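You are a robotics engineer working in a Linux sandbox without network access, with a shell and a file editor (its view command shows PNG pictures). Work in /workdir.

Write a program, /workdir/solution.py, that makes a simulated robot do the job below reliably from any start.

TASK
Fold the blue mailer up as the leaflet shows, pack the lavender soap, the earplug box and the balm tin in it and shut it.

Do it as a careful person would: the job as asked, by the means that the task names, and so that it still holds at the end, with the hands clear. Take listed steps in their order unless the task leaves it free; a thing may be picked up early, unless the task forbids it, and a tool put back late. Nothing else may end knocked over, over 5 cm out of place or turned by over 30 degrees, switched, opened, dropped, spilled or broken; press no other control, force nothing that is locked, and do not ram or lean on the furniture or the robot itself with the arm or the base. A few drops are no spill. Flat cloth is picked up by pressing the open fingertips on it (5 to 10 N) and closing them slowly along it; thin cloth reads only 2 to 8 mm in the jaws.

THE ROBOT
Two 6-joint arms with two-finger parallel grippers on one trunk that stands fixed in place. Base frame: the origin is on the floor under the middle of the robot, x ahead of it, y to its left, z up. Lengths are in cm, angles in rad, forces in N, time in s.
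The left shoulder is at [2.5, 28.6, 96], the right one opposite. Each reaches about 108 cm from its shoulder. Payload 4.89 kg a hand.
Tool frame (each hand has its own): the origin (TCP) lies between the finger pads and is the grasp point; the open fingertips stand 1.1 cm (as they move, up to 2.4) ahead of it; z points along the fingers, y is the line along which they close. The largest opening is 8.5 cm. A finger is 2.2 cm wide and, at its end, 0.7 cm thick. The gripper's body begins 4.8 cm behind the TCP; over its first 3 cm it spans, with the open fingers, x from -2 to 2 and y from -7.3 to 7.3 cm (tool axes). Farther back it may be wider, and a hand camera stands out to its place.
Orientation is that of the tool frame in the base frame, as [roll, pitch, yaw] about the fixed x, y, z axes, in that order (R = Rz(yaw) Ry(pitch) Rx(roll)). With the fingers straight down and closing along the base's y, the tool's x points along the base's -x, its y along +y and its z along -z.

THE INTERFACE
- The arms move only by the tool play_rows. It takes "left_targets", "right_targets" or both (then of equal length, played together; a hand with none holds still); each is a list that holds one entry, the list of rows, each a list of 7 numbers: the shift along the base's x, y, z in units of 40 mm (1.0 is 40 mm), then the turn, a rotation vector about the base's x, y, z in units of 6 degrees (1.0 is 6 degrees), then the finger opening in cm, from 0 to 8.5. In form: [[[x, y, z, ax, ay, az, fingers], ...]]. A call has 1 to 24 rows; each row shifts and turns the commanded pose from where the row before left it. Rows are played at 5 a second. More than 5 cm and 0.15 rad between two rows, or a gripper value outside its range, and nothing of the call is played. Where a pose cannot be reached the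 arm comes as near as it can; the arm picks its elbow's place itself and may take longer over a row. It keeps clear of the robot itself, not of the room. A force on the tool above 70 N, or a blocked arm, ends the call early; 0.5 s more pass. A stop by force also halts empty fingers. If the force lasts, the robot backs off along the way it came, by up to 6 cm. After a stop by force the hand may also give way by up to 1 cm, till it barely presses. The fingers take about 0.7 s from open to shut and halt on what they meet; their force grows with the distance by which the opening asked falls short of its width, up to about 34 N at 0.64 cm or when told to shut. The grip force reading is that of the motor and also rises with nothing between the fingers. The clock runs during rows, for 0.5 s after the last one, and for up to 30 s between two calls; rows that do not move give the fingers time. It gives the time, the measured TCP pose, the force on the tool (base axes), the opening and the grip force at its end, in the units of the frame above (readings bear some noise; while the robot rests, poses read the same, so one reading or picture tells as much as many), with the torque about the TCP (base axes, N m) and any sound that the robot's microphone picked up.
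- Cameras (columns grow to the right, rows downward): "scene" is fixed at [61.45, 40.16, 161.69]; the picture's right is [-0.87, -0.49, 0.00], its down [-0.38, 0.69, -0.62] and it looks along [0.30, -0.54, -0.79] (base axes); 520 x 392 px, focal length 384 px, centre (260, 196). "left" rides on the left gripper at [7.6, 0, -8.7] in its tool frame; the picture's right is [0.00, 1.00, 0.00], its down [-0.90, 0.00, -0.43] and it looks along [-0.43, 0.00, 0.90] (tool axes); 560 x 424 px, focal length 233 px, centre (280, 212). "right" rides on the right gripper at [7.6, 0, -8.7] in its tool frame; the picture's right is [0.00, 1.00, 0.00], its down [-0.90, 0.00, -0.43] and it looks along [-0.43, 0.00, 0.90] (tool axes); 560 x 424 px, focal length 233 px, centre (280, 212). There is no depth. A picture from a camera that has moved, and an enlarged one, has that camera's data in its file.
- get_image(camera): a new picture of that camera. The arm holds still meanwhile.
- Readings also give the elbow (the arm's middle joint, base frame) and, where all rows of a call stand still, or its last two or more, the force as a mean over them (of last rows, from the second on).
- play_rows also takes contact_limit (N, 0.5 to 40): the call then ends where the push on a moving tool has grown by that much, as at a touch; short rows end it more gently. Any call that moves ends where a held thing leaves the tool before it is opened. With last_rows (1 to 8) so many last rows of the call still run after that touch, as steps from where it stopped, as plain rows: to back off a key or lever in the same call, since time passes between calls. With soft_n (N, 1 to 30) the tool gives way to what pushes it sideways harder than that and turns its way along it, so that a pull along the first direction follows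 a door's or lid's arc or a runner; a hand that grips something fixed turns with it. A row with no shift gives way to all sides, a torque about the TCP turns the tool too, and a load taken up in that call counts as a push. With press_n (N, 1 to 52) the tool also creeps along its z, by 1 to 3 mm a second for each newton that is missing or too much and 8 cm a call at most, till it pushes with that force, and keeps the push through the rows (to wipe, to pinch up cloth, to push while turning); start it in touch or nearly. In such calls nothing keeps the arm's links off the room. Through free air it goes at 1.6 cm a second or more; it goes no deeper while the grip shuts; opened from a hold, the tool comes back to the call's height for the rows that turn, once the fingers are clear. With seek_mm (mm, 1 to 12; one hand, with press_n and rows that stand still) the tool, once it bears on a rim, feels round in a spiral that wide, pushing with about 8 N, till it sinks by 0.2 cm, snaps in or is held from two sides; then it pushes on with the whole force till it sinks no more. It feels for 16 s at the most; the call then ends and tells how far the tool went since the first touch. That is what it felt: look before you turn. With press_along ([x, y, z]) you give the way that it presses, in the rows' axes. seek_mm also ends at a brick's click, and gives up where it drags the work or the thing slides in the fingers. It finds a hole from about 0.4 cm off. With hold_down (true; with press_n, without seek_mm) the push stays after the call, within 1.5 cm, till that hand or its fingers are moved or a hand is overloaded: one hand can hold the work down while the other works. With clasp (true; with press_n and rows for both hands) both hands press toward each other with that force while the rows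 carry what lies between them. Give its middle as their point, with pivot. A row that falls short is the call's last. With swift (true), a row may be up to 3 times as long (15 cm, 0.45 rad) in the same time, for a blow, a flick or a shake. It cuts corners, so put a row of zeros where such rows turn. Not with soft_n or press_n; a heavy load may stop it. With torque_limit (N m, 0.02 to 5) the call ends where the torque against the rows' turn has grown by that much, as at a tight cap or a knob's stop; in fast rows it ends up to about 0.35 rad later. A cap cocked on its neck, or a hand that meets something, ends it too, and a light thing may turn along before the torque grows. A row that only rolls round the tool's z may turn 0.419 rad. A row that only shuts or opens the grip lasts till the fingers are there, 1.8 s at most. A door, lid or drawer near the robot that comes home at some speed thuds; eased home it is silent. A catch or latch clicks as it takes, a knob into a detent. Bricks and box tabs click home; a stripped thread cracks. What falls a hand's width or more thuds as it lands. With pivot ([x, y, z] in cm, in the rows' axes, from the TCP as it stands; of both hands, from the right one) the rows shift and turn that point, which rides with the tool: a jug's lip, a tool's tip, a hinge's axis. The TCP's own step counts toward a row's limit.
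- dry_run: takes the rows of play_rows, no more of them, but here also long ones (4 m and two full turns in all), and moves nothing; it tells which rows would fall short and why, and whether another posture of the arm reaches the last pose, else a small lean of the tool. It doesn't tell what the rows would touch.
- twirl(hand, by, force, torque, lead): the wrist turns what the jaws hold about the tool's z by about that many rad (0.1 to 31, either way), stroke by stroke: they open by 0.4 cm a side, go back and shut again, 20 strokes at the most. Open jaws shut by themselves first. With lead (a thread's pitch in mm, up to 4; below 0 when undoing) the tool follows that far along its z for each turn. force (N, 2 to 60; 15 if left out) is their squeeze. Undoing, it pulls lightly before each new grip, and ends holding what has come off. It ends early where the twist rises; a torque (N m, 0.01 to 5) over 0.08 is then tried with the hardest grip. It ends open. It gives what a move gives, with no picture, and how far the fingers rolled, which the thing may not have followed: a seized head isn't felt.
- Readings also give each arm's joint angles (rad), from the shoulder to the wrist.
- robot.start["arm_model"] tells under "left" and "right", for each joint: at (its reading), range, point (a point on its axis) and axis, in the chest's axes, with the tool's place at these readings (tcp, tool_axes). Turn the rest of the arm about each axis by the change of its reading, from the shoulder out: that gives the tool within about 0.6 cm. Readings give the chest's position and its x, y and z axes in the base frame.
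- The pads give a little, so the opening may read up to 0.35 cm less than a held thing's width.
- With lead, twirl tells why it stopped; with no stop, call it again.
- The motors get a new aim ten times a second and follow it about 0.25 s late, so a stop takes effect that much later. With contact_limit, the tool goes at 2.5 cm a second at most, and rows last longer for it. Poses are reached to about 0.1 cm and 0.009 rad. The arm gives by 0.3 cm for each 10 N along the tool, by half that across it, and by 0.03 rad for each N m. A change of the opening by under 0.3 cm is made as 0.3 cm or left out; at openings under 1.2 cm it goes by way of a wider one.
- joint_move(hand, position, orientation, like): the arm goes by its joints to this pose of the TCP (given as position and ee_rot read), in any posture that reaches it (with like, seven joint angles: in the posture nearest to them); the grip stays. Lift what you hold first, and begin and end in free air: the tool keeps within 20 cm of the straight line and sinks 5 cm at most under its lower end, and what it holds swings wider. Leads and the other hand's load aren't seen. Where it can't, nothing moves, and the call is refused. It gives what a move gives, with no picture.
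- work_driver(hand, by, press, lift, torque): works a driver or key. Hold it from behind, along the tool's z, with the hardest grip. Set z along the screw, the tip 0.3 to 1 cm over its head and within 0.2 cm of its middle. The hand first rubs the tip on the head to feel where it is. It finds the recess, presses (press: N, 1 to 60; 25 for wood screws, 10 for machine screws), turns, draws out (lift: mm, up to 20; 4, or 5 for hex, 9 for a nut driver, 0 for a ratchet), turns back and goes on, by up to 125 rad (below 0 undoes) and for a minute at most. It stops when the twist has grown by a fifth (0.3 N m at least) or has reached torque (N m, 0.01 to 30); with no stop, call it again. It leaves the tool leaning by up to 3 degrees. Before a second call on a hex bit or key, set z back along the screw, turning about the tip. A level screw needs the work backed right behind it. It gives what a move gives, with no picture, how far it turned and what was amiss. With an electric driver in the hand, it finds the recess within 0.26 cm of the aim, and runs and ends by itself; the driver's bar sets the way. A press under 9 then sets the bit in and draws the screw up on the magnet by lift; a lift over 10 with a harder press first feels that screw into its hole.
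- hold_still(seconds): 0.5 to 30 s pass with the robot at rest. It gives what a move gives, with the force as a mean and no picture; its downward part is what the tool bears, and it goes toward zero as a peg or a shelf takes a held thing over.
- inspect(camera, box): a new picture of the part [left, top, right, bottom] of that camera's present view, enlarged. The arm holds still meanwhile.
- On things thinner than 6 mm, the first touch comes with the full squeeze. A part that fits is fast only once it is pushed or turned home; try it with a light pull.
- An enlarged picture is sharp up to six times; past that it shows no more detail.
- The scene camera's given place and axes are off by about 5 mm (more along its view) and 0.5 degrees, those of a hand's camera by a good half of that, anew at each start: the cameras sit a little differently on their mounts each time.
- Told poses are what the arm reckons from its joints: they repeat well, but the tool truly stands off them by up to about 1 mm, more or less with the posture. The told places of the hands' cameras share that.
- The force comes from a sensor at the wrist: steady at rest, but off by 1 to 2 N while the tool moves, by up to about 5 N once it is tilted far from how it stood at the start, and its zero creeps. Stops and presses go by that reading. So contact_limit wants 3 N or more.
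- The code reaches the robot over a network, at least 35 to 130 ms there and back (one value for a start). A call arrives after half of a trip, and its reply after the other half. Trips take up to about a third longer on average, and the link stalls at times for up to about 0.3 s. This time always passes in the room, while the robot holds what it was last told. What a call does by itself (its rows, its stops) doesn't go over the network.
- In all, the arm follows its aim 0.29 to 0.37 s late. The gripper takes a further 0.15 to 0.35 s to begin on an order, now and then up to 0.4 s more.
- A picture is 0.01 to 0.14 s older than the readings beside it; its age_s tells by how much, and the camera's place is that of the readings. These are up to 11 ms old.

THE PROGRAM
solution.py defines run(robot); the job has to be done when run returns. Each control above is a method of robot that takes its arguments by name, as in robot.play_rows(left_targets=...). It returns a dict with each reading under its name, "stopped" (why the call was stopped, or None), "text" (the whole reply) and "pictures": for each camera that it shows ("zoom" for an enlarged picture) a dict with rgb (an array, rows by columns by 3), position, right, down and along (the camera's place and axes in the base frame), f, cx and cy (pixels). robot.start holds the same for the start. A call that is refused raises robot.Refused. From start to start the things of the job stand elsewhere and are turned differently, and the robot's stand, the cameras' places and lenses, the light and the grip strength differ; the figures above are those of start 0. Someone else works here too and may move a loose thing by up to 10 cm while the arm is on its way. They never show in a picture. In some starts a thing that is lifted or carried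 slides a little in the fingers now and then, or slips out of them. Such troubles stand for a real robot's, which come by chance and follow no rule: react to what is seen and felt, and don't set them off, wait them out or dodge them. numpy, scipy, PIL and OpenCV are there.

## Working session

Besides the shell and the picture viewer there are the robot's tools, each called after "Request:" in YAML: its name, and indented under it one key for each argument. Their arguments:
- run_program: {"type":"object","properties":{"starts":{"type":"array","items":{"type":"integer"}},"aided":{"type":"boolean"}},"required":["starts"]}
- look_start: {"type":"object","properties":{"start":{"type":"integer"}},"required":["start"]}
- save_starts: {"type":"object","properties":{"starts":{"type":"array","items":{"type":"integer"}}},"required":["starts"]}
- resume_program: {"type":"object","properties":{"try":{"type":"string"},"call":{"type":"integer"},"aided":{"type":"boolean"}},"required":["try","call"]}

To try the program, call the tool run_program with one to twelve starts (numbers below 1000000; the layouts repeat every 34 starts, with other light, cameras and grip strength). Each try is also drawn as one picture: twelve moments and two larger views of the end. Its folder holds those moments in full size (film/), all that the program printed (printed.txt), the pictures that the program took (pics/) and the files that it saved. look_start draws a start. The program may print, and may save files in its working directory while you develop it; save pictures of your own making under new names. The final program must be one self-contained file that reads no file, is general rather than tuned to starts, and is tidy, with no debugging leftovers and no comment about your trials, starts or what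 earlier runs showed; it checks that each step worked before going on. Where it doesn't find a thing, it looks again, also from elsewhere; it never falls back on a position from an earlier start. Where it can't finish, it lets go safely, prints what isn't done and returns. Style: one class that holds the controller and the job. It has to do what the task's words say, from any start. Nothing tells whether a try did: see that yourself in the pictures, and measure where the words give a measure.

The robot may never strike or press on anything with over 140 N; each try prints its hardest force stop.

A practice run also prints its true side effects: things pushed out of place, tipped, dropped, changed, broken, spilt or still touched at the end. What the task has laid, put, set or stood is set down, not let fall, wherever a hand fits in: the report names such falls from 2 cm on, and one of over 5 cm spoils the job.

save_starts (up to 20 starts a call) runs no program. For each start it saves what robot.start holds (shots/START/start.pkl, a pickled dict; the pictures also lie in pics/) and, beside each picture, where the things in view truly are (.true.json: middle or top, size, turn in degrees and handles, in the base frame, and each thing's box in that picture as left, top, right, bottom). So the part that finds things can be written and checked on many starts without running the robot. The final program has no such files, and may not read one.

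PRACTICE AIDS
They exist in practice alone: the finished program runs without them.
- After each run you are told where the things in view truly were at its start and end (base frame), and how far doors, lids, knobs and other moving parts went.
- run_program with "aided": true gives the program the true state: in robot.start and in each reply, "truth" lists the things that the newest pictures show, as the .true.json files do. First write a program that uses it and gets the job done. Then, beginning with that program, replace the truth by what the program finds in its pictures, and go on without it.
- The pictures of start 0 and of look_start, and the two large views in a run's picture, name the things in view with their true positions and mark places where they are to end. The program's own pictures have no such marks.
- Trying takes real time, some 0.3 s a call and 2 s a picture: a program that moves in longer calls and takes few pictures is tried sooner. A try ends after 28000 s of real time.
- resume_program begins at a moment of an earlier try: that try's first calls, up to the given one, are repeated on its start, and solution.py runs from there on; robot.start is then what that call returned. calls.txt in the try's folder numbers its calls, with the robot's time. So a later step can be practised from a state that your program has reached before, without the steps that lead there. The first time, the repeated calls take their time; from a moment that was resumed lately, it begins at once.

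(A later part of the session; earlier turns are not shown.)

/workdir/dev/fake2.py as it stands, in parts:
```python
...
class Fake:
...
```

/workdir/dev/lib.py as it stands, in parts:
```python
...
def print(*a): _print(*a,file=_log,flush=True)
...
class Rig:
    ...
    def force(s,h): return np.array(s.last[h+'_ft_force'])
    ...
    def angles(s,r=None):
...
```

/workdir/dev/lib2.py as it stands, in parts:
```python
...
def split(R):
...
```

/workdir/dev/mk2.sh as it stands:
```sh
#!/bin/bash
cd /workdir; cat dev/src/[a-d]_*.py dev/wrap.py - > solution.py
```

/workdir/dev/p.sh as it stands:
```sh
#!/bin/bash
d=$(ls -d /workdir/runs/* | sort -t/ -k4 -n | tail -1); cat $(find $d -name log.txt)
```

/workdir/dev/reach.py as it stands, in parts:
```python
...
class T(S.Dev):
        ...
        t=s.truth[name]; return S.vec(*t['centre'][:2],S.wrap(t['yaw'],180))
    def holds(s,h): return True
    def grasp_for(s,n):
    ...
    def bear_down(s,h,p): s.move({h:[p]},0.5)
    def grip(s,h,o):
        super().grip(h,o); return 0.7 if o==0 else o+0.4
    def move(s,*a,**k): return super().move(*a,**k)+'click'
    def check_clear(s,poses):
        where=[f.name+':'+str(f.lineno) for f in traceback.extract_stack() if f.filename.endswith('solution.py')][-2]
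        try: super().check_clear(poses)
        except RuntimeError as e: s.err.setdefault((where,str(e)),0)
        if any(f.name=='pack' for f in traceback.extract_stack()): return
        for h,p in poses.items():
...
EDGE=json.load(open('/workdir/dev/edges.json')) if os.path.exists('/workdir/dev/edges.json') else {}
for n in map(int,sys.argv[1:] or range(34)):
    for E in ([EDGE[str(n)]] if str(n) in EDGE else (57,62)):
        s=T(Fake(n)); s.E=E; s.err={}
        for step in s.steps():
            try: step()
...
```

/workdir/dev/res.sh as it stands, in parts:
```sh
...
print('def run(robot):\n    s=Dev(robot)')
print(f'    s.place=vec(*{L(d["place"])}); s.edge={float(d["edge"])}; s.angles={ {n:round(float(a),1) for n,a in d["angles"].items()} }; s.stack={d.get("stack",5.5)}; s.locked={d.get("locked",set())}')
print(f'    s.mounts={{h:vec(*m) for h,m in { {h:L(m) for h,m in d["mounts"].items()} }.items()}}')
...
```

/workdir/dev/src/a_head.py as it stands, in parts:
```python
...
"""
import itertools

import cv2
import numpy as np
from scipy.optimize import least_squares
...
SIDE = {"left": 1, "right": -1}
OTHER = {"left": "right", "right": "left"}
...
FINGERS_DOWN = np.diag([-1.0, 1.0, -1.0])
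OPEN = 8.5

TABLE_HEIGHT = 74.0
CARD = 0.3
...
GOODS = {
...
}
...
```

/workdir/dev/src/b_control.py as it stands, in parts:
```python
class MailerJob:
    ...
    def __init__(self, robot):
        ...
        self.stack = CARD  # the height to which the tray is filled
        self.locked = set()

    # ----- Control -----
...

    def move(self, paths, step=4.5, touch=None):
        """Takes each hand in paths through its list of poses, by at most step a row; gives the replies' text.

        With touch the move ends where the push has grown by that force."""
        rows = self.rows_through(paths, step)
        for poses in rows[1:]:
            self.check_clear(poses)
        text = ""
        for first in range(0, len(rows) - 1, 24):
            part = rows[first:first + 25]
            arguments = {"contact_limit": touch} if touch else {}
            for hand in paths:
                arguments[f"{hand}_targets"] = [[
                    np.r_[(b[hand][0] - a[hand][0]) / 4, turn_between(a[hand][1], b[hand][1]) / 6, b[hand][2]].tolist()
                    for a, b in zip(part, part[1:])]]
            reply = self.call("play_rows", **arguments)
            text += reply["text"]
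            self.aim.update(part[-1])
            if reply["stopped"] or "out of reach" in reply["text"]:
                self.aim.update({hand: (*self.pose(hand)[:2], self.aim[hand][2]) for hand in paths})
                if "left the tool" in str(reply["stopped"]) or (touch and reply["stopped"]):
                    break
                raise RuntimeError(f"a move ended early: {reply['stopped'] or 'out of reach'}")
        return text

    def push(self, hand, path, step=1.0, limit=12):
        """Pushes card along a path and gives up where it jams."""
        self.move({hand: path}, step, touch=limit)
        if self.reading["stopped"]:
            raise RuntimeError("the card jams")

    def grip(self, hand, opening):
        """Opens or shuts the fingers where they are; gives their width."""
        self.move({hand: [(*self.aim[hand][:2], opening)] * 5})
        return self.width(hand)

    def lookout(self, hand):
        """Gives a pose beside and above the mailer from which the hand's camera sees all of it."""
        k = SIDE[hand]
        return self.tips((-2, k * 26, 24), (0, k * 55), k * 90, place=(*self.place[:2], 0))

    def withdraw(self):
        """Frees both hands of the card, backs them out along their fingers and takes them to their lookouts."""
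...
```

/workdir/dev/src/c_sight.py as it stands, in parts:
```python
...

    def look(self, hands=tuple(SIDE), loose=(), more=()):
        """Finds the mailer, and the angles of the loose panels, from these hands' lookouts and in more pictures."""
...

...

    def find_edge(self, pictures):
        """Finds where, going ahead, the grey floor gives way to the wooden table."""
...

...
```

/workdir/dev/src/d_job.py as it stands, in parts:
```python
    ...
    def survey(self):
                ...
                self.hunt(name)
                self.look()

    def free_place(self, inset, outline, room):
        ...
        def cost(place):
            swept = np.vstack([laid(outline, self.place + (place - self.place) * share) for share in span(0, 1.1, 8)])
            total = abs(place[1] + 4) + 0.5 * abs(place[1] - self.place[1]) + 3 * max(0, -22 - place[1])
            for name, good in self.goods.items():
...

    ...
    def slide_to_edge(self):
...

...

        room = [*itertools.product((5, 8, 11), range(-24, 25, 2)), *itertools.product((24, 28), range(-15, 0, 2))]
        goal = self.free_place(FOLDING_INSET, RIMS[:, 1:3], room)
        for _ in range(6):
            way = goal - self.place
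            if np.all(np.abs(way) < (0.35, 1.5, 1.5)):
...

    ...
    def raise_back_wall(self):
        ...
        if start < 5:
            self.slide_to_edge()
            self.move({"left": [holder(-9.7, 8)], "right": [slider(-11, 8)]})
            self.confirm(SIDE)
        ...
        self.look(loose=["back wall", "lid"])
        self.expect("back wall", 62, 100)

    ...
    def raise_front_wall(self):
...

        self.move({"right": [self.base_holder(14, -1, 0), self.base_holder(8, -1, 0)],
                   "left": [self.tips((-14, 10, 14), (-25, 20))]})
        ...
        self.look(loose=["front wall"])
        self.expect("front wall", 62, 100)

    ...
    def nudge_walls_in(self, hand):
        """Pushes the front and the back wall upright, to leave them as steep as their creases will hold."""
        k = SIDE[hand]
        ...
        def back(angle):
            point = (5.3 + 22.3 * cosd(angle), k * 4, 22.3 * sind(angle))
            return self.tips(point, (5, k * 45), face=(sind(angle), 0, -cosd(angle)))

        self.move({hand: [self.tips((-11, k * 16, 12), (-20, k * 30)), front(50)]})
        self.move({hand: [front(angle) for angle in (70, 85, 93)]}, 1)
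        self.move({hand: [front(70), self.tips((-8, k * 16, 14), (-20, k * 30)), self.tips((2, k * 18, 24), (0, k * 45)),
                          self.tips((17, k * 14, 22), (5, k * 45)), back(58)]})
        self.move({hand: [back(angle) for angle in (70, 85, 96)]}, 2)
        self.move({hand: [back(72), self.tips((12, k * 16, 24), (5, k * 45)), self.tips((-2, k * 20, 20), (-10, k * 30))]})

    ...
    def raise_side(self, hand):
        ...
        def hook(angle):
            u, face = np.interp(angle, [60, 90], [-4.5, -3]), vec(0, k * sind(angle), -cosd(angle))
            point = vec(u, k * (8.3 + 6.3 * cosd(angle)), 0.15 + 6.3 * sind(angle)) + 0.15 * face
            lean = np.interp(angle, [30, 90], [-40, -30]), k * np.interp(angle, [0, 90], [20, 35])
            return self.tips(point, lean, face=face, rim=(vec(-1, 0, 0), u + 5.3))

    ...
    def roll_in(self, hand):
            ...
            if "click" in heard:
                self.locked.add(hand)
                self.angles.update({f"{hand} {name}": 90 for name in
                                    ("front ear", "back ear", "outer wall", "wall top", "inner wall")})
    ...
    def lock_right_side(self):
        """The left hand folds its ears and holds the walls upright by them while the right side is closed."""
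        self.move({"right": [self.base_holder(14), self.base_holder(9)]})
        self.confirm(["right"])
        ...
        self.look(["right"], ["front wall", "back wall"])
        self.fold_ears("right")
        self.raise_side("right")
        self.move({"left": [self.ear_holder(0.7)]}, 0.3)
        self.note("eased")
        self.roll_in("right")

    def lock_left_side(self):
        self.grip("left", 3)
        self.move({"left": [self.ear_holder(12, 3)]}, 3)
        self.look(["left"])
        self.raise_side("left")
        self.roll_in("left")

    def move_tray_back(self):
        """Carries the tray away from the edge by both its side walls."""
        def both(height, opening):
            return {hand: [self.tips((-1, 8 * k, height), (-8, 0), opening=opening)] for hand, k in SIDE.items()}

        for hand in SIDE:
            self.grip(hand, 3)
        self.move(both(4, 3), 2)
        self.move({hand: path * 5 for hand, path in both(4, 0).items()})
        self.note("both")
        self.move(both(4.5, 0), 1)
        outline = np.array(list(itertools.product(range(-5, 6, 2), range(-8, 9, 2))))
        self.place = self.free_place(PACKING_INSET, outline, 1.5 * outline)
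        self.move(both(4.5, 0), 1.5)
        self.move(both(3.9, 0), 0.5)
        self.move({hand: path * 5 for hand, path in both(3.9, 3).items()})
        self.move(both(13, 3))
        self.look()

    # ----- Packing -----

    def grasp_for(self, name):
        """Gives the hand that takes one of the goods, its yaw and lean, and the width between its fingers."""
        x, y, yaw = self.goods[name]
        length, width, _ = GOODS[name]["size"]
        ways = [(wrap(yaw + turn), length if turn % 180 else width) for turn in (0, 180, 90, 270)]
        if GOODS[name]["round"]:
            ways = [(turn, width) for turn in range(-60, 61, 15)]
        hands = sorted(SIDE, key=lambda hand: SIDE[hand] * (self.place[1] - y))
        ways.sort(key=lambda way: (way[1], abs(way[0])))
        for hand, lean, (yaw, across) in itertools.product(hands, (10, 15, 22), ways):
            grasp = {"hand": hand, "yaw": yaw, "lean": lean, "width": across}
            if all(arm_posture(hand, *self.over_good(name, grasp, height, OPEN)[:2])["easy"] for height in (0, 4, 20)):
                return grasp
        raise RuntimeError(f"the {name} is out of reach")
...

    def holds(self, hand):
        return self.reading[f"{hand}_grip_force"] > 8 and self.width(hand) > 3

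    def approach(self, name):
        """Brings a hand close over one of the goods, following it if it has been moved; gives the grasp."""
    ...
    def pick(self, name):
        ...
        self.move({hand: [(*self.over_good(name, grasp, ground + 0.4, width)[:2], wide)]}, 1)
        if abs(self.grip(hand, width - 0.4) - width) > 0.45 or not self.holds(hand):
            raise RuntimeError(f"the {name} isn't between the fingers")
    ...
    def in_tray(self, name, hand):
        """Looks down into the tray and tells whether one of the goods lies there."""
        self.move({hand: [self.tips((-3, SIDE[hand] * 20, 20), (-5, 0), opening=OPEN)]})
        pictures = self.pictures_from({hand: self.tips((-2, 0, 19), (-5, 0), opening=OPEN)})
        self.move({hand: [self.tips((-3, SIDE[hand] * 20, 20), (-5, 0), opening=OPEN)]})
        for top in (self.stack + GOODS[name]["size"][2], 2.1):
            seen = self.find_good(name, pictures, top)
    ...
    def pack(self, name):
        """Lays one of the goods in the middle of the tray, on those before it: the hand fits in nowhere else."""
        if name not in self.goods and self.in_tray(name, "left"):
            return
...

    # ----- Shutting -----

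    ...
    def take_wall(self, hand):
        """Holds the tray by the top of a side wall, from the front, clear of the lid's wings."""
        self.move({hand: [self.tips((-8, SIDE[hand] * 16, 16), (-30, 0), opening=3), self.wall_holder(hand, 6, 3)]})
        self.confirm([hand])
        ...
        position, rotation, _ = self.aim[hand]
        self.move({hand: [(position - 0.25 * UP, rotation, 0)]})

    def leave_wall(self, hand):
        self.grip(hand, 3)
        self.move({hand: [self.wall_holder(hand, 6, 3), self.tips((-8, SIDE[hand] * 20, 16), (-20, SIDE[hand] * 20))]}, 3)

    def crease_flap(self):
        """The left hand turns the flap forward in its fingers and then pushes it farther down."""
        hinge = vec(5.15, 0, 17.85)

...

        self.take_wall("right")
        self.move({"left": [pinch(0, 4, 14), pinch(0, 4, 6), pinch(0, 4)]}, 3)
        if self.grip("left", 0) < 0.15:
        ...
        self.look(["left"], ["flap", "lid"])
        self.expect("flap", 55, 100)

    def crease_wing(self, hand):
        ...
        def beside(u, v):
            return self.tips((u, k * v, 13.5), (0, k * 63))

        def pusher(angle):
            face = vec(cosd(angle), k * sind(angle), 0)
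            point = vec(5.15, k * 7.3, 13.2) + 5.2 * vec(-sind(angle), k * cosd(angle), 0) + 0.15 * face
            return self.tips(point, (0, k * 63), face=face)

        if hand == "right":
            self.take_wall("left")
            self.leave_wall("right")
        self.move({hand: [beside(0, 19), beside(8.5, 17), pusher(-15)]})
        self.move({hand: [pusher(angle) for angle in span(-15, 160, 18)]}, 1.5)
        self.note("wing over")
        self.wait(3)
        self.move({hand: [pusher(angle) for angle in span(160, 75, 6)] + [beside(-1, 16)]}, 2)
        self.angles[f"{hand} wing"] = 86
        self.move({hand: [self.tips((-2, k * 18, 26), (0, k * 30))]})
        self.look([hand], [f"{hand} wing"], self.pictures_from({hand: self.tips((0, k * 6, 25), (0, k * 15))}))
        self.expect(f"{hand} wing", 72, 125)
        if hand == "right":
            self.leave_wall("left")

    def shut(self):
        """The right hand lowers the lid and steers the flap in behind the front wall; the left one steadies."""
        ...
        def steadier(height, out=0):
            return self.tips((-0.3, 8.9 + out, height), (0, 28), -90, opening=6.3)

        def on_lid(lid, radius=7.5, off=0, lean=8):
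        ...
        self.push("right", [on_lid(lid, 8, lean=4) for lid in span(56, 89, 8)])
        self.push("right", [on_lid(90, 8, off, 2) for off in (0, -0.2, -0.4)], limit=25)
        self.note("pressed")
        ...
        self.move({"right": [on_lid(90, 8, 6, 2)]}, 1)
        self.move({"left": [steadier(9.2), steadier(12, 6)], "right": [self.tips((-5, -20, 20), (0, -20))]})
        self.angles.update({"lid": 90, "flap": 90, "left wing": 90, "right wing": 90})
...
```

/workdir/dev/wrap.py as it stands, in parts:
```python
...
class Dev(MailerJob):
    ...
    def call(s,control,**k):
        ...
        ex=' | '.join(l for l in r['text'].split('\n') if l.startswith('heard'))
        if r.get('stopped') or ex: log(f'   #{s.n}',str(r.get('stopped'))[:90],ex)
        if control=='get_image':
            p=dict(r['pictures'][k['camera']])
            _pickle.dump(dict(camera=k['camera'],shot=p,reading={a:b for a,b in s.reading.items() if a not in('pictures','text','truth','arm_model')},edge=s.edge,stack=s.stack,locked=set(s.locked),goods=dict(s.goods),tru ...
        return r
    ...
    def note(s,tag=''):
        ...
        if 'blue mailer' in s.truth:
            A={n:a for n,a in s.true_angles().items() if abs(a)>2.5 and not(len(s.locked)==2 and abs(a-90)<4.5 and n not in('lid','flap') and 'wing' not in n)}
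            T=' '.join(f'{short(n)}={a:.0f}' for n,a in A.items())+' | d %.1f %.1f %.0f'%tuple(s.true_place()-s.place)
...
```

```bash
cd /workdir; dev/p.sh | grep -v "share" | tail -22 | cut -c1-220
```

```text
#3 t=506 look FW=90 BW=88 L=3 F=75 LFE=90 LBE=90 LWg=80 LOW=89 LWT=90 RWg=80 ROW=88 RWT=90 | F=69 LWg=85 RWg=86 | d -0.0 -0.0 0 | L 1 -2 -2 w0.00 R -1 -0 -1 w0.00
== step 12 shut #3
#6 t=508 look FW=90 BW=88 L=3 F=75 LFE=90 LBE=90 LWg=80 LOW=89 LWT=90 RWg=80 ROW=88 RWT=90 | F=69 LWg=85 RWg=86 | d 0.0 -0.0 0 | L 0 -2 -2 w0.00 R -1 -0 -1 w0.00
#9 t=515 confirm 43/44 | F=69 LWg=85 RWg=86 | d 0.0 -0.0 0 | L 1 -0 -1 w6.33 R -1 0 -0 w0.00
#11 t=518 held | F=69 LWg=85 RWg=86 | d 0.0 -0.0 0 | L -2 -1 15 w6.48 R -1 0 -0 w0.00
   #13 stopped in row 9 (left hand): the held thing left the tool; the commanded pose is now the  
Traceback (most recent call last):
  File "solution.py", line 1171, in go
    log(f'== step {i} {getattr(step,"__name__","")} #{s.n}'); step(); s.note('done')
                                                              ~~~~^^
  File "solution.py", line 1093, in shut
    self.push("right", [on_lid(lid) for lid in span(0, 79, 14)])
    ~~~~~~~~~^^^^^^^^^^^^^^^^^^^^^^^^^^^^^^^^^^^^^^^^^^^^^^^^^^^
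  File "solution.py", line 366, in push
    raise RuntimeError("the card jams")
RuntimeError: the card jams

#13 t=523 FAILED | L=10 F=69 LWg=86 RWg=86 | d -3.1 -0.6 -6 | L 1 -1 -2 w6.33 R 1 1 1 w0.00
```

```bash
cd /workdir && python3 - <<'E'
p='dev/src/d_job.py'; s=open(p).read()
s=s.replace('''            return self.tips((-0.3, 8.9 + out, height), (0, 28), -90, opening=6.3)
''','''            return self.tips((-0.3, 8.8 + out, height), (0, 18), -90, opening=6.3)
''')
s=s.replace('''            point = vec(5.15, k * 7.3, 13.2) + 5.2 * vec(-sind(angle), k * cosd(angle), 0) + 0.15 * face
            return self.tips(point, (0, k * 63), face=face)
''','''            point = vec(5.15, k * 7.3, 12.4) + 4.8 * vec(-sind(angle), k * cosd(angle), 0) + 0.15 * face
            swing = np.interp(angle, [80, 150], [0, 10])
            return self.tips(point, 63 * vec(-sind(swing), k * cosd(swing)), k * swing, face=face)
''')
s=s.replace("span(-15, 160, 18)","span(-15, 168, 18)").replace("span(160, 75, 6)","span(168, 80, 6)").replace("self.tips((u, k * v, 13.5), (0, k * 63))","self.tips((u, k * v, 13), (0, k * 63))")
s=s.replace('''self.angles[f"{hand} wing"] = 86''','''self.angles[f"{hand} wing"] = 90''')
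open(p,'w').write(s)
p='dev/wrap.py'; s=open(p).read()
s+='''    fine=False
    def push(s,hand,path,*a,**k):
        if not s.fine: return super().push(hand,path,*a,**k)
        for i in range(0,len(path),2):
            try: super().push(hand,path[i:i+2],*a,**k)
            finally: s.note('  push')
'''
open(p,'w').write(s)
E
dev/res.sh 034_start4 21 10; sed -i 's/    s.look(); s.go(10/    s.fine=True; s.go(10/' solution.py; grep -n "get_image" runs/034_start4/calls.txt | sed -n 52,60p
```

```text
199:199 396.4 s get_image
200:200 396.5 s get_image
202:202 401.6 s get_image
218:218 438.8 s get_image
225:225 456.6 s get_image
227:227 460.2 s get_image
229:229 465.3 s get_image
241:241 492.3 s get_image
243:243 496.6 s get_image
```

Request:
resume_program:
  try: "034_start4"
  call: 218
  aided: true

```text
start 4: the program ran to its end; ended at 568 s after 66 calls; force stops 0; side effects: none; picture: runs/036_start4/film.png
truly, at the start (base frame, cm): blue mailer middle [73.1, -2.4, 74.1], turned -81.0 degrees; lavender soap middle [77.5, 28.1, 75.8], turned 64.0 degrees; blue mailer inside top [73.5, -2.4, 74.3], turned -81.0 degrees; earplug box middle [69.7, 32.0, 75.7], turned 64.0 degrees; balm tin middle [86.1, -35.5, 75.7], turned -44.0 degrees; blue mailer right front ear middle [66.0, -14.0, 74.1], turned to -0.0 degrees (shut 90.0, open 0.0); blue mailer right wall top middle [75.7, -18.6, 74.1], turned to 0.0 degrees (shut 90.0, open 0.0); blue mailer right outer wall middle [75.0, -14.5, 74.1], turned to -0.0 degrees (shut 90.0, open 0.0); blue mailer left inner wall middle [69.8, 17.8, 74.2], turned to -0.0 degrees (shut 90.0, open 0.0); blue mailer front wall middle [64.2, -3.9, 74.1], turned to 0.0 degrees (shut 90.0, open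 0.0); blue mailer right inner wall middle [76.4, -22.7, 74.1], turned to 0.0 degrees (shut 90.0, open 0.0); long cork mat middle [73.8, 30.0, 74.4], turned 154.0 degrees; blue mailer left wall top middle [70.4, 13.7, 74.2], turned to 0.0 degrees (shut 90.0, open 0.0); blue mailer left front ear middle [62.7, 6.3, 74.1], turned to -0.0 degrees (shut 90.0, open 0.0); blue mailer left outer wall middle [71.1, 9.6, 74.2], turned to 0.0 degrees (shut 90.0, open 0.0); blue mailer right back ear middle [83.5, -11.2, 74.1], turned to -0.0 degrees (shut 90.0, open 0.0)
truly, at the end (base frame, cm): blue mailer left wall top middle [65.2, 4.5, 81.9], turned to 88.5 degrees (shut 90.0, open 0.0); blue mailer right wall top middle [65.0, -11.5, 81.8], turned to 91.2 degrees (shut 90.0, open 0.0); long cork mat middle [73.8, 30.0, 74.4], turned 154.0 degrees; blue mailer left outer wall middle [65.2, 4.8, 78.0], turned to 89.7 degrees (shut 90.0, open 0.0); blue mailer right outer wall middle [65.0, -11.9, 78.0], turned to 89.7 degrees (shut 90.0, open 0.0); blue mailer left lid wing middle [65.5, 3.7, 78.8], turned to 90.7 degrees (shut 90.0, open 0.0); blue mailer right lid wing middle [65.2, -10.7, 78.8], turned to 90.5 degrees (shut 90.0, open 0.0); blue mailer left inner wall middle [65.2, 4.1, 78.1], turned to 91.0 degrees (shut 90.0, open 0.0); blue mailer right inner wall middle [65.0, -11.1, 78.1], turned to 88.2 degrees (shut 90.0, open 0.0); blue mailer lid middle [65.1, -3.5, 81.6], turned to 91.4 degrees (shut 90.0, open 0.0); small cork mat middle [86.1, -35.5, 74.4], turned 46.0 degrees; blue mailer front wall middle [59.9, -3.4, 78.0], turned to 89.3 degrees (shut 90.0, open 0.0); blue mailer back wall middle [70.2, -3.6, 78.0], turned to 91.0 degrees (shut 90.0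, open 0.0)
truly, parts that move: blue mailer right front ear turns from 90 (shut) to 0 (open) degrees: -0 at the start, -0 to 89.8 on the way, 89.5 at the end; blue mailer right wall top turns from 90 (shut) to 0 (open) degrees: 0 at the start, 0 to 92.1 on the way, 91.2 at the end; blue mailer right outer wall turns from 90 (shut) to 0 (open) degrees: -0 at the start, -0 to 90.3 on the way, 89.7 at the end; blue mailer left inner wall turns from 90 (shut) to 0 (open) degrees: -0 at the start, -0 to 91.9 on the way, 91 at the end; blue mailer front wall turns from 90 (shut) to 0 (open) degrees: 0 at the start, 0 to 90.3 on the way, 89.3 at the end; blue mailer right inner wall turns from 90 (shut) to 0 (open) degrees: 0 at the start, 0 to 89 on the way, 88.2 at the end; blue mailer left wall top turns from 90 (shut) to 0 (open) degrees: 0 at the start, 0 to 88.8 on the way, 88.5 at the end; blue mailer left front ear turns from 90 (shut) to 0 (open) degrees: -0 at the start, -0 to 89.8 on the way, 89.8 at the end
```

```bash
cd /workdir; dev/p.sh | grep -v "share" | tail -52 | cut -c1-220
```

```text
== step 10 <lambda> #0
#2 t=447 wing over | L=-3 F=75 LWg=160 | d -0.0 0.1 -1 | L 0 -0 -2 w0.00 R -1 -2 4 w0.97
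#9 t=460 look FW=90 BW=88 L=3 F=72 LFE=90 LBE=90 LWg=83 LOW=89 LWT=90 ROW=88 RWT=90 | F=73 LWg=91 | d 0.1 -0.1 1 | L 1 -2 -2 w0.00 R 0 -2 4 w0.97
#9 t=460 done | F=73 LWg=91 | d 0.1 -0.1 1 | L 1 -2 -2 w0.00 R 0 -2 4 w0.97
== step 11 <lambda> #9
#11 t=465 confirm 49/57 | F=73 LWg=91 | d 0.1 -0.1 1 | L -0 -1 -1 w3.00 R 1 -1 5 w0.97
#18 t=482 wing over | F=73 LWg=91 RWg=160 | d 0.1 0.1 0 | L -0 -1 3 w0.97 R -3 -2 -0 w0.00
#25 t=494 look FW=90 BW=88 L=3 F=72 LFE=90 LBE=90 LWg=83 LOW=89 LWT=90 RWg=80 ROW=88 RWT=90 | F=73 LWg=91 RWg=90 | d 0.1 0.0 -0 | L -1 -0 3 w0.97 R -1 0 -1 w0.00
#27 t=499 done | F=73 LWg=91 RWg=90 | d 0.1 0.0 -0 | L 1 -2 -2 w0.00 R -1 -0 -1 w0.00
== step 12 shut #27
#30 t=503 look FW=90 BW=88 L=3 F=72 LFE=90 LBE=90 LWg=83 LOW=89 LWT=90 RWg=80 ROW=88 RWT=90 | F=73 LWg=91 RWg=90 | d 0.0 -0.0 -0 | L 0 -2 -3 w0.00 R -1 -0 -1 w0.00
#33 t=510 confirm 34/34 | F=73 LWg=91 RWg=90 | d 0.0 -0.0 -0 | L 0 -1 -1 w6.33 R -0 -0 0 w0.00
#35 t=513 held | F=73 LWg=91 RWg=90 | d 0.0 -0.0 -0 | L -3 -1 18 w6.52 R -0 0 -0 w0.00
#37 t=518   push | L=8 F=73 LWg=91 RWg=90 | d 0.0 -0.0 -0 | L -3 0 18 w6.44 R 1 1 0 w0.00
#38 t=519   push | L=19 F=73 LWg=91 RWg=90 | d 0.0 -0.0 -0 | L -3 0 18 w6.44 R 3 0 0 w0.00
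#39 t=520   push | L=31 F=73 LWg=91 RWg=90 | d 0.0 -0.0 -0 | L -3 0 18 w6.44 R 2 1 1 w0.00
#40 t=522   push | L=42 F=73 LWg=91 RWg=90 | d 0.0 -0.0 -0 | L -3 0 18 w6.44 R 2 1 1 w0.00
#41 t=523   push | L=54 F=73 LWg=91 RWg=90 | d 0.0 -0.0 -0 | L -3 0 18 w6.44 R 2 0 1 w0.00
#42 t=524   push | L=66 F=73 LWg=91 RWg=90 | d 0.0 -0.0 -0 | L -3 0 18 w6.44 R 0 1 2 w0.00
#43 t=526   push | L=77 F=73 LWg=91 RWg=90 | d 0.0 -0.0 -0 | L -3 -0 18 w6.44 R -0 1 3 w0.00
#43 t=526 lid over | L=77 F=73 LWg=91 RWg=90 | d 0.0 -0.0 -0 | L -3 -0 18 w6.44 R -0 1 3 w0.00
#45 t=533 creased | L=45 F=73 LWg=91 RWg=90 | d 0.0 -0.0 -0 | L -2 -0 19 w6.44 R -0 -0 0 w0.00
#46 t=535   push | L=45 F=82 LWg=91 RWg=90 | d 0.0 -0.0 -0 | L -2 0 18 w6.44 R -1 -0 1 w0.00
#47 t=536   push | L=42 F=102 LWg=91 RWg=90 | d 0.0 -0.0 -0 | L -2 0 18 w6.44 R -2 -1 1 w0.00
#48 t=538   push | L=50 F=116 LWg=91 RWg=90 | d 0.0 -0.0 -0 | L -2 0 18 w6.44 R -2 0 1 w0.00
#49 t=539   push | L=61 F=116 LWg=91 RWg=90 | d 0.0 -0.0 -0 | L -2 0 18 w6.44 R -2 -1 1 w0.00
#49 t=539 steered | L=61 F=116 LWg=91 RWg=90 | d 0.0 -0.0 -0 | L -2 0 18 w6.44 R -2 -1 1 w0.00
#50 t=542 tucked | L=59 F=108 LWg=91 RWg=90 | d 0.0 -0.0 -0 | L -2 -0 18 w6.44 R 0 1 0 w0.00
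#51 t=544   push | L=64 F=107 LWg=91 RWg=90 | d 0.0 -0.0 -0 | L -2 -0 18 w6.44 R -0 0 1 w0.00
#52 t=546   push | L=71 F=104 LWg=91 RWg=90 | d 0.0 -0.0 -0 | L -2 -0 18 w6.44 R 0 1 1 w0.00
#53 t=547   push | L=80 F=99 LWg=91 RWg=90 | d 0.0 -0.0 -0 | L -2 -0 19 w6.44 R 1 1 2 w0.00
#54 t=548   push | L=87 F=92 LWg=91 RWg=90 | d 0.0 -0.0 -0 | L -2 0 18 w6.44 R 1 1 3 w0.00
#55 t=549   push | L=91 F=89 LWg=91 RWg=90 | d 0.0 -0.0 -0 | L -2 -0 18 w6.44 R -0 1 3 w0.00
#56 t=550   push | L=92 F=88 LWg=91 RWg=90 | d 0.0 -0.0 -0 | L -2 0 18 w6.44 R 0 0 4 w0.00
#56 t=550 pressed | L=92 F=88 LWg=91 RWg=90 | d 0.0 -0.0 -0 | L -2 0 18 w6.44 R 0 0 4 w0.00
   #59 stopped in row 5 (left hand): the held thing left the tool; the commanded pose is now the  
#63 t=567 look FW=90 BW=88 L=120 LFE=90 LBE=90 LOW=89 LWT=90 ROW=88 RWT=90 | L=91 F=88 LWg=91 RWg=90 | d 0.0 -0.0 0 | L 1 -2 -3 w0.00 R -1 -0 -1 w0.00
Traceback (most recent call last):
  File "solution.py", line 1172, in go
    log(f'== step {i} {getattr(step,"__name__","")} #{s.n}'); step(); s.note('done')
                                                              ~~~~^^
  File "solution.py", line 1114, in shut
    self.expect("lid", 84, 98)
    ~~~~~~~~~~~^^^^^^^^^^^^^^^
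  File "solution.py", line 1126, in expect
    raise RuntimeError(f"the {panel} stands at {self.angles[panel]:.0f} degrees")
RuntimeError: the lid stands at 120 degrees

#63 t=567 FAILED | L=91 F=88 LWg=91 RWg=90 | d 0.0 -0.0 0 | L 1 -2 -3 w0.00 R -1 -0 -1 w0.00
```

```bash
cd /workdir && grep -rh "left the tool" runs/03[2-6]*/log.txt | head -3; ls runs/036_start4 | head -20; grep -n "stopped" dev/wrap.py; python3 - <<'E'
p='dev/wrap.py'; s=open(p).read()
s=s.replace("str(r.get('stopped'))[:90]","str(r.get('stopped')).replace('the force on the tool changed by as much as was asked','touch')[:160]")
open(p,'w').write(s)
E
grep -rn "commanded pose is now" runs/*/log.txt runs/*/printed.txt 2>/dev/null | cut -c1-400 | awk 'length>250' | head -3
```

```text
   #91 stopped in row 6 (right hand): the held thing left the tool; the commanded pose is now the heard: click
   #13 stopped in row 9 (left hand): the held thing left the tool; the commanded pose is now the  
   #59 stopped in row 5 (left hand): the held thing left the tool; the commanded pose is now the  
calls.txt
film
film.png
log.txt
pics
printed.txt
shot007.pkl
shot009.pkl
shot011.pkl
shot023.pkl
shot025.pkl
shot029.pkl
shot030.pkl
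shot033.pkl
shot062.pkl
shot063.pkl
shot064.pkl
shot065.pkl
shot066.pkl
solution.py
21:        if r.get('stopped') or ex: log(f'   #{s.n}',str(r.get('stopped'))[:90],ex)
```

```bash
cd /workdir && cp -r dev/src /tmp/src_036 && python3 - <<'E'
p='dev/src/a_head.py'; s=open(p).read()
s=s.replace("import itertools\n","import itertools\nimport re\nfrom functools import partial\n")
open(p,'w').write(s)

p='dev/src/b_control.py'; s=open(p).read()
s=s.replace('''        self.locked = set()
''','')
a=s.index('    def move(self'); b=s.index('    def push(self')
s=s[:a]+'''    def move(self, paths, step=4.5, touch=None):
        """Takes each hand in paths through its list of poses, by at most step a row; gives the replies' text.

        With touch the move ends where the push has grown by that force."""
        for hand in paths:
            unloaded = np.linalg.norm(self.reading[f"{hand}_ft_force"]) < 5
            if unloaded and np.linalg.norm(self.aim[hand][0] - self.pose(hand)[0]) > 0.3:
                self.resync(hand)
        rows = self.rows_through(paths, step)
        for poses in rows[1:]:
            self.check_clear(poses)
        text = ""
        for first in range(0, len(rows) - 1, 24):
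            part = rows[first:first + 25]
            arguments = {"contact_limit": touch} if touch else {}
            for hand in paths:
                arguments[f"{hand}_targets"] = [[
                    np.r_[(b[hand][0] - a[hand][0]) / 4, turn_between(a[hand][1], b[hand][1]) / 6, b[hand][2]].tolist()
                    for a, b in zip(part, part[1:])]]
            reply = self.call("play_rows", **arguments)
            text += reply["text"]
            self.aim.update(part[-1])
            if reply["stopped"] or "out of reach" in reply["text"]:
                for hand in paths:
                    self.resync(hand)
                lost_hold = re.search(r"row (\\d+).*left the tool", str(reply["stopped"]))
                if lost_hold:  # as happens whenever card comes out from between the fingers
                    rest = rows[min(first + int(lost_hold[1]), len(rows) - 1):]
                    return text + self.move({hand: [poses[hand] for poses in rest] for hand in paths}, step, touch)
                if touch and reply["stopped"]:
                    break
                raise RuntimeError(f"a move ended early: {reply['stopped'] or 'out of reach'}")
        return text

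    def resync(self, hand):
        """Aims on from where the hand is, as the robot does after a stop."""
        self.aim[hand] = (*self.pose(hand)[:2], self.aim[hand][2])

'''+s[b:]
a=s.index('    def withdraw(self')
s=s[:a]+'''    def holds_good(self, hand):
        return self.reading[f"{hand}_grip_force"] > 8 and 3 < self.width(hand) and self.aim[hand][2] < self.width(hand) < 7.5

    def bear_down(self, hand, pose):
        """Lowers a hand onto the card to hold it down."""
        free = self.press(hand)
        self.move({hand: [pose]}, 0.5)
        self.note("held")
        if self.press(hand) - free < 4:
            raise RuntimeError(f"the {hand} hand finds nothing to hold down")

    def withdraw(self, hand):
        """Sets down what a hand carries, lets go, backs it out along its fingers and takes it to its lookout."""
        position, rotation, opening = self.aim[hand]
        if np.linalg.norm(position - self.lookout(hand)[0]) < 1:
            return
        if self.holds_good(hand):
            self.move({hand: [(vec(*position[:2], self.table + 1.5), rotation, opening)]}, 0.4, touch=3)
        opening = min(OPEN, self.width(hand) + 1.2) if self.width(hand) > 0.15 else 0
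        self.grip(hand, opening)
        position = self.aim[hand][0]
        back = position - 7 * rotation[:, 2]
        if not arm_posture(hand, back, rotation)["easy"]:
            back = position + 7 * UP
        self.move({hand: [(back, rotation, opening)]}, 2)
        self.move({hand: [(vec(*back[:2], max(back[2], self.table + 20)), rotation, opening), self.lookout(hand)]}, 3)

'''
open(p,'w').write(s)

p='dev/src/c_sight.py'; s=open(p).read()
s=s.replace('''    def find_edge(''','''    def expect(self, panel, least):
        if self.angles[panel] < least:
            raise RuntimeError(f"the {panel} has sprung back to {self.angles[panel]:.0f} degrees")

    def find_edge(''')
open(p,'w').write(s)

p='dev/src/d_job.py'; s=open(p).read()
def rep(a,b,n=1):
    global s
    assert s.count(a)>=1,a
    s=s.replace(a,b)
rep('''        goal = self.free_place(FOLDING_INSET, RIMS[:, 1:3], room)
        for _ in range(6):
''','''        if abs(self.place[0] - self.edge - FOLDING_INSET) < 0.7 and abs(self.place[2]) < 3:
            return
        goal = self.free_place(FOLDING_INSET, RIMS[:, 1:3], room)
        for _ in range(6):
''')
rep('''        room = [*itertools.product((5, 8, 11), range(-24, 25, 2)), *itertools.product((24, 28), range(-15, 0, 2))]
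        if abs(self.place[0] - self.edge - FOLDING_INSET) < 0.7 and abs(self.place[2]) < 3:
            return
''','''        if abs(self.place[0] - self.edge - FOLDING_INSET) < 0.7 and abs(self.place[2]) < 3:
            return
        room = [*itertools.product((5, 8, 11), range(-24, 25, 2)), *itertools.product((24, 28), range(-15, 0, 2))]
''')
rep('self.expect("back wall", 62, 100)','self.expect("back wall", 62)')
rep('self.expect("front wall", 62, 100)','self.expect("front wall", 62)')
rep('self.expect("flap", 55, 100)','self.expect("flap", 55)')
rep('''        self.move({"right": [self.base_holder(14, -1, 0), self.base_holder(8, -1, 0)],''','''        self.slide_to_edge()
        self.move({"right": [self.base_holder(14, -1, 0), self.base_holder(8, -1, 0)],''')
rep('''        """Pushes the front and the back wall upright, to leave them as steep as their creases will hold."""''','''        """Leaves the back wall as steep as its crease will hold it, and the front wall at the same slope."""''')
rep('''[front(angle) for angle in (70, 85, 93)]''','''[front(angle) for angle in (62, 70, self.angles["back wall"] + 3)]''')
rep('''self.move({hand: [front(70), self.tips((-8''','''self.move({hand: [front(60), self.tips((-8''')
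rep('''            u, face = np.interp(angle, [60, 90], [-4.5, -3]), vec(0, k * sind(angle), -cosd(angle))
            point = vec(u, k''','''            face = vec(0, k * sind(angle), -cosd(angle))
            point = vec(-4.5, k''')
rep("rim=(vec(-1, 0, 0), u + 5.3))","rim=(vec(-1, 0, 0), 0.8))")
rep('''                self.locked.add(hand)
''','')
rep('''        self.move({"right": [self.base_holder(14), self.base_holder(9)]})''','''        self.slide_to_edge()
        self.move({"right": [self.base_holder(14), self.base_holder(9)]})''')
rep('''        self.fold_ears("right")
        self.raise_side("right")''','''        self.fold_ears("right")
        self.look(["right"], ["right front ear", "right back ear"])
        self.expect("right front ear", 70)
        self.expect("right back ear", 70)
        self.raise_side("right")''')
a=s.index('    def lock_left_side'); b=s.index('    # ----- Packing')
s=s[:a].rstrip()+'''
        self.grip("left", 3)
        self.move({"left": [self.ear_holder(12, 3)]}, 3)

    def on_sides(self, hands, height, opening):
        """Gives a path of one pose for each hand, with its jaws astride its side wall."""
        return {hand: [self.tips((-1, 8 * SIDE[hand], height), (-8, 0), opening=opening)] for hand in hands}

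    def take_sides(self, hands):
        """Grips the side walls from above; a hand may be on its wall already."""
        for hand in hands:
            if self.width(hand) > 0.5:
                self.grip(hand, 3)
            else:
                self.move(self.on_sides([hand], 13, 3))
                self.confirm([hand])
        self.move(self.on_sides(hands, 4, 3), 2)
        for hand in hands:
            if not 0.6 < self.grip(hand, 0) < 1.4:
                raise RuntimeError(f"the {hand} wall isn't between the fingers")

    def lock_left_side(self):
        if self.width("right") < 0.5:
            self.take_sides(["right"])
        self.look(["left"])
        self.raise_side("left")
        self.roll_in("left")

    def move_tray_back(self):
        """Carries the tray by both its side walls to where it stands well on the table."""
        if abs(self.place[0] - self.edge - PACKING_INSET) < 2.5 and abs(self.place[2]) < 10:
            return
        self.take_sides(SIDE)
        self.move(self.on_sides(SIDE, 4.5, 0), 1)
        outline = np.array(list(itertools.product(range(-5, 6, 2), range(-8, 9, 2))))
        self.place = self.free_place(PACKING_INSET, outline, 1.5 * outline)
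        self.move(self.on_sides(SIDE, 4.5, 0), 1.5)
        self.move(self.on_sides(SIDE, 3.9, 0), 0.5)
        self.move({hand: 5 * path for hand, path in self.on_sides(SIDE, 3.9, 3).items()})
        self.move(self.on_sides(SIDE, 13, 3))
        self.look()

'''+s[b:]
rep('''    def holds(self, hand):
        return self.reading[f"{hand}_grip_force"] > 8 and self.width(hand) > 3

''','')
s=s.replace("self.holds(hand)","self.holds_good(hand)")
a=s.index('        if name not in self.goods and self.in_tray'); b=s.index('    # ----- Shutting')
s=s[:a]+'''        self.move_tray_back()
        if name in self.goods or not self.in_tray(name, "left"):
            self.lay_in(name, self.pick(name))
        self.stack += GOODS[name]["size"][2]

    def lay_in(self, name, grasp):
        """Carries one of the goods, as low as may be, to the tray and sets it down in it by feel."""
        hand, width, height = grasp["hand"], grasp["width"], GOODS[name]["size"][2]

        def inside(z, opening=width - 0.4, u=0.3, v=0):
            return (*self.tips((u, SIDE[hand] * v, z), (-min(grasp["lean"], 15), 0), opening=width)[:2], opening)

        def carry(path):
            if self.holds_good(hand):
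                self.move({hand: path}, 3)
            if not self.holds_good(hand):
                raise RuntimeError(f"the {name} has slipped out")

        u = np.clip(self.goods.pop(name)[0] - self.place[0], -3, 12)
        carry([inside(5, u=u, v=23), inside(6, u=-3, v=19)])
        self.look([OTHER[hand]])
        carry([inside(11, u=-2, v=14), inside(11, u=-1), inside(10)])
        self.move({hand: [inside(self.stack + 1.8)]}, 0.5, touch=4)
        if not self.reading["stopped"]:
            self.move({hand: [inside(self.stack - 0.6)]}, 0.25, touch=3)
        self.note("down")
        if self.pose(hand)[0][2] > inside(7.8 - height)[0][2]:
            carry([inside(12), inside(12, u=-1, v=19)])
            raise RuntimeError(f"the {name} doesn't go into the tray")
        self.grip(hand, width + 0.7)
        self.move({hand: [inside(9.5, width + 0.7), inside(14, width + 0.7, u=-1)]}, 3)
        if not self.in_tray(name, hand):
            raise RuntimeError(f"the {name} isn't in the tray")
        self.look()

'''+s[b:]
rep('''        self.move({hand: [self.tips((-3, SIDE[hand] * 20, 20), (-5, 0), opening=OPEN)]})
        pictures = self.pictures_from({hand: self.tips((-2, 0, 19), (-5, 0), opening=OPEN)})
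        self.move({hand: [self.tips((-3, SIDE[hand] * 20, 20), (-5, 0), opening=OPEN)]})
''','''        pictures = self.pictures_from({hand: self.tips((-2, 0, 19), (-5, 0), opening=OPEN)})
        self.move({hand: [self.lookout(hand)]})
''')
rep('''        """Holds the tray by the top of a side wall, from the front, clear of the lid's wings."""
''','''        """Holds the tray by the top of a side wall, from the front, clear of the wings; frees the other hand."""
        if self.width(hand) > 0.5:
            return
''')
rep('''        self.move({hand: [(position - 0.25 * UP, rotation, 0)]})

    def leave_wall(self, hand):
        self.grip(hand, 3)
        self.move({hand: [self.wall_holder(hand, 6, 3), self.tips((-8, SIDE[hand] * 20, 16), (-20, SIDE[hand] * 20))]}, 3)
''','''        self.move({hand: [(position - 0.25 * UP, rotation, 0)]})
        self.leave_wall(OTHER[hand])

    def leave_wall(self, hand):
        if self.width(hand) > 0.5:
            self.grip(hand, 3)
            self.move({hand: [self.wall_holder(hand, 6, 3),
                              self.tips((-8, SIDE[hand] * 20, 16), (-20, SIDE[hand] * 20))]}, 3)
''')
rep('''        if hand == "right":
            self.take_wall("left")
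            self.leave_wall("right")
''','''        self.take_wall(OTHER[hand])
''')
rep('''        self.expect(f"{hand} wing", 72, 125)
        if hand == "right":
            self.leave_wall("left")
''','''        self.expect(f"{hand} wing", 72)
''')
rep('''        self.look()
        self.move({"left": [steadier(14''','''        self.leave_wall("left")
        self.look()
        self.move({"left": [steadier(14''')
rep('''        self.take_wall("right")
        self.move({"left": [pinch(0, 4, 14)''','''        self.move_tray_back()
        self.take_wall("right")
        self.move({"left": [pinch(0, 4, 14)''')
rep("for off in (0, -0.2, -0.4)]","for off in (0, -0.1, -0.2)]")
a=s.index('        self.move({"left": [steadier(9.2), steadier(12, 6)]')
s=s[:a]+'''        self.move({"left": [steadier(9.2), steadier(14, 6)], "right": [self.tips((-5, -20, 20), (0, -20))]})
        self.angles.update({"lid": 90, "flap": 90, "left wing": 90, "right wing": 90})
        self.wait(5)
        self.look(loose=["lid"], more=self.pictures_from({"right": self.tips((-2, -24, 8), (0, -63), -90)}))
        self.expect("lid", 86)

    # ----- The job -----

    def attempt(self, step, loose):
        """Runs a step; if it fails, clears the hands, looks how things stand and tries anew.

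        Gives what went wrong the last time, or None."""
        for _ in range(TRIES):
            try:
                step()
                return None
            except (RuntimeError, self.robot.Refused) as error:
                trouble = error
            self.note(f"TROUBLE {trouble}")
            for recovery in (*(partial(self.withdraw, hand) for hand in sorted(SIDE, key=self.press)),
                             partial(self.look, loose=loose)):
                try:
                    recovery()
                except (RuntimeError, self.robot.Refused) as error:
                    print(f"While clearing the hands: {error}")
        return trouble

    def steps(self):
        """Gives the steps in their order, each with the panels that it may leave at any angle."""
        def side(hand):
            return [f"{hand} {name}" for name in ("outer wall", "wall top", "inner wall", "front ear", "back ear")]

        return [
            ("find the blank and the goods", self.survey, []),
            ("raise the back wall", self.raise_back_wall, ["back wall", "lid"]),
            ("raise the front wall", self.raise_front_wall, ["front wall"]),
            ("lock the right side", self.lock_right_side, ["front wall", "back wall", *side("right"), *side("left")[3:]]),
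            ("lock the left side", self.lock_left_side, side("left")[:3]),
            *((f"pack the {name}", partial(self.pack, name), []) for name in GOODS),
            ("crease the flap", self.crease_flap, ["flap"]),
            *((f"crease the {hand} wing", partial(self.crease_wing, hand), [f"{hand} wing"]) for hand in SIDE),
            ("shut the lid", self.shut, ["lid", "flap"]),
        ]

    def run(self):
        steps = self.steps()
        for index, (_, step, loose) in enumerate(steps):
            trouble = self.attempt(step, loose)
            if trouble:
                print(f"Stopped: {trouble}. Not done: {', '.join(task for task, _, _ in steps[index:])}.")
                return
        print("The mailer is folded, packed and shut.")
'''
open(p,'w').write(s)
p='dev/src/a_head.py'; s=open(p).read()
s=s.replace("OPEN = 8.5\n","OPEN = 8.5\nTRIES = 3  # of each step\n")
open(p,'w').write(s)

p='dev/wrap.py'; s=open(p).read()
s=s.replace("locked=set(s.locked),","").replace("len(s.locked)==2","s.angles['left inner wall']==90")
a=s.index('    def go('); b=s.index('    def look(')
s=s[:a]+'''    first,last=0,99
    def steps(s): return super().steps()[s.first:s.last+1]
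    def go(s,first=0,last=99):
        s.first,s.last=first,last; s.run(); s.note('END'); s.picture('scene')
    def attempt(s,step,loose):
        log(f'== {getattr(step,"func",step).__name__} {getattr(step,"args","")} #{s.n}'); return super().attempt(step,loose)
'''+s[b:]
open(p,'w').write(s)
p='dev/reach.py'; s=open(p).read()
s=s.replace("for step in s.steps():","for _,step,_ in s.steps():").replace("def holds(s,h)","def holds_good(s,h)").replace("f.name=='pack'","f.name in('pick','lay_in')")
s=s.replace("    def grip(s,h,o):\n        super().grip(h,o); return 0.7 if o==0 else o+0.4\n","    def grip(s,h,o):\n        super().grip(h,o); s.reading[h+'_gripper_width']=0.7 if o==0 else o+0.4; return s.width(h)\n    def take_wall(s,h):\n        super().take_wall(h); s.reading[h+'_gripper_width']=0.9\n    def roll_in(s,h):\n        super().roll_in(h); s.reading[h+'_gripper_width']=0.9\n")
open(p,'w').write(s)
p='dev/res.sh'; s=open(p).read()
s=s.replace('; s.locked={d.get("locked",set())}','')
open(p,'w').write(s)
E
dev/mk2.sh <<'E'
def run(robot): Dev(robot).go()
E
(python3 dev/reach.py 0 3 11 15 > /tmp/r1.txt 2>&1 &) ; timeout 550 python3 dev/reach.py 23 29 10 33 > /tmp/r2.txt 2>&1; sleep 3; cat /tmp/r1.txt /tmp/r2.txt
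```

```text
0 62 start [ 73.2 -20.7  31. ] goal [ 65.1 -19.    0. ] clear 11.8 -> 7.8 pack -4 l-72/10/5 l-72/10/4 r0/10/4 t=508 []
3 57 start [74.8 -8.2 15. ] goal [ 60.1 -13.    0. ] clear 5.8 -> 5.9 pack -4 l-73/10/5 l-73/10/4 r0/10/4 t=508 []
11 57 start [ 72.5 -37.4  49. ] goal [ 60.1 -33.    0. ] clear 7.7 -> 7.7 pack -21 l-17/10/5 l-17/10/4 r0/10/4 t=505 ["nudge_walls_in:806 the left arm can't reach there"]
15 62 start [ 76.1 -18.8 -40. ] goal [ 65.1 -17.    0. ] clear 9.5 -> 6.8 pack -4 l-24/10/5 l-24/10/4 r0/10/4 t=504 []
23 62 start [ 75.9 -14.5 -25. ] goal [ 65.1 -22.    0. ] clear 8.7 -> 3.6 pack -6 l-10/10/5 l-10/10/4 r0/10/4 t=502 []
29 57 start [ 70.  -35.2 -21. ] goal [ 60.1 -24.    0. ] clear 6.6 -> 5.7 pack -4 r-30/10/5 l-30/10/4 r0/10/4 t=506 []
10 57 start [ 75.1 -12.1 -44. ] goal [ 60.1 -15.    0. ] clear 13.2 -> 6.4 pack -4 l-4/10/5 l-4/10/4 r0/10/4 t=503 []
33 62 start [ 74.3 -21.5  14. ] goal [65.1 -9.   0. ] clear 11.2 -> 6.3 pack -4 l-19/10/7 l71/10/4 r0/10/4 t=504 []
```

```bash
cd /workdir && python3 - <<'E'
p='dev/src/d_job.py'; s=open(p).read()
s=s.replace("point = (5.3 + 22.3 * cosd(angle), k * 4, 22.3 * sind(angle))\n            return self.tips(point, (5, k * 45)","point = (5.3 + 21.5 * cosd(angle), k * 4.5, 21.5 * sind(angle))\n            return self.tips(point, (-8, k * 48)")
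s=s.replace("self.tips((2, k * 18, 24), (0, k * 45)),\n                          self.tips((17, k * 14, 22), (5, k * 45)), back(58)]","self.tips((2, k * 18, 22), (-8, k * 48)),\n                          self.tips((17, k * 14, 21), (-8, k * 48)), back(58)]")
s=s.replace("self.tips((12, k * 16, 24), (5, k * 45))","self.tips((13, k * 16, 22), (-8, k * 48))")
s=s.replace(" + 3 * max(0, -22 - place[1])"," + max(0, -24 - place[1])")
open(p,'w').write(s)
s=open('dev/reach.py').read()
s=s.replace("for n in map(int,sys.argv[1:] or range(34)):","if sys.argv[1:2]==['sweep']:\n  for a in sys.argv[2:]:\n    E,y,*r=map(float,a.split(',')); s=T(Fake(4)); s.E=s.edge=E; s.err={}; s.info=''; s.place=S.vec(E+3.1,y,0); s.free_place=lambda i,*a:S.vec(E+i,y,0)\n    for i,(_,step,_) in enumerate(s.steps()):\n        if i==8: s.move_tray_back(); s.place+=r or 0; s.move_tray_back=lambda:0\n        if i in(0,5,6,7): continue\n        try: step()\n        except RuntimeError as e: s.err['raised',str(e)]=0\n    print(a,[f'{a} {b}' for a,b in s.err],flush=True)\n  sys.exit()\nfor n in map(int,sys.argv[1:] or range(34)):")
open('dev/reach.py','w').write(s)
E
dev/mk2.sh <<'E'
def run(robot): Dev(robot).go()
E
(python3 dev/reach.py sweep 57,-34 57,-28 57,4 57,10 57,-4,-2.5,0,10 57,-4,-2.5,0,-10 > /tmp/r1.txt 2>&1 &) ; timeout 550 python3 dev/reach.py sweep 62,-34 62,-28 62,4 62,10 62,-20,2.5,0,10 62,-20,2.5,0,-10 > /tmp/r2.txt 2>&1; sleep 3; cat /tmp/r1.txt /tmp/r2.txt;  python3 dev/reach.py 11 23 29
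```

```text
57,-34 []
57,-28 []
57,4 []
57,10 []
57,-4,-2.5,0,10 []
57,-4,-2.5,0,-10 []
62,-34 ["crease_flap:1093 the left arm can't reach there", "crease_flap:1094 the left arm can't reach there", "crease_flap:1095 the left arm can't reach there", "crease_flap:1098 the left arm can't reach there", "pictures_from:445 the left arm can't reach there"]
62,-28 []
62,4 []
62,10 ["shut:1152 the right arm can't reach there"]
62,-20,2.5,0,10 []
62,-20,2.5,0,-10 []
11 57 start [ 72.5 -37.4  49. ] goal [ 60.1 -33.    0. ] clear 7.7 -> 7.7 pack -21 l-17/10/5 l-17/10/4 r0/10/4 t=504 []
23 62 start [ 75.9 -14.5 -25. ] goal [ 65.1 -24.    0. ] clear 8.7 -> 4.3 pack -7 l-10/10/5 l-10/10/4 r0/10/4 t=501 []
29 57 start [ 70.  -35.2 -21. ] goal [ 60.1 -27.    0. ] clear 6.6 -> 6.7 pack -4 r-30/10/5 l-30/10/4 r0/10/4 t=506 []
```

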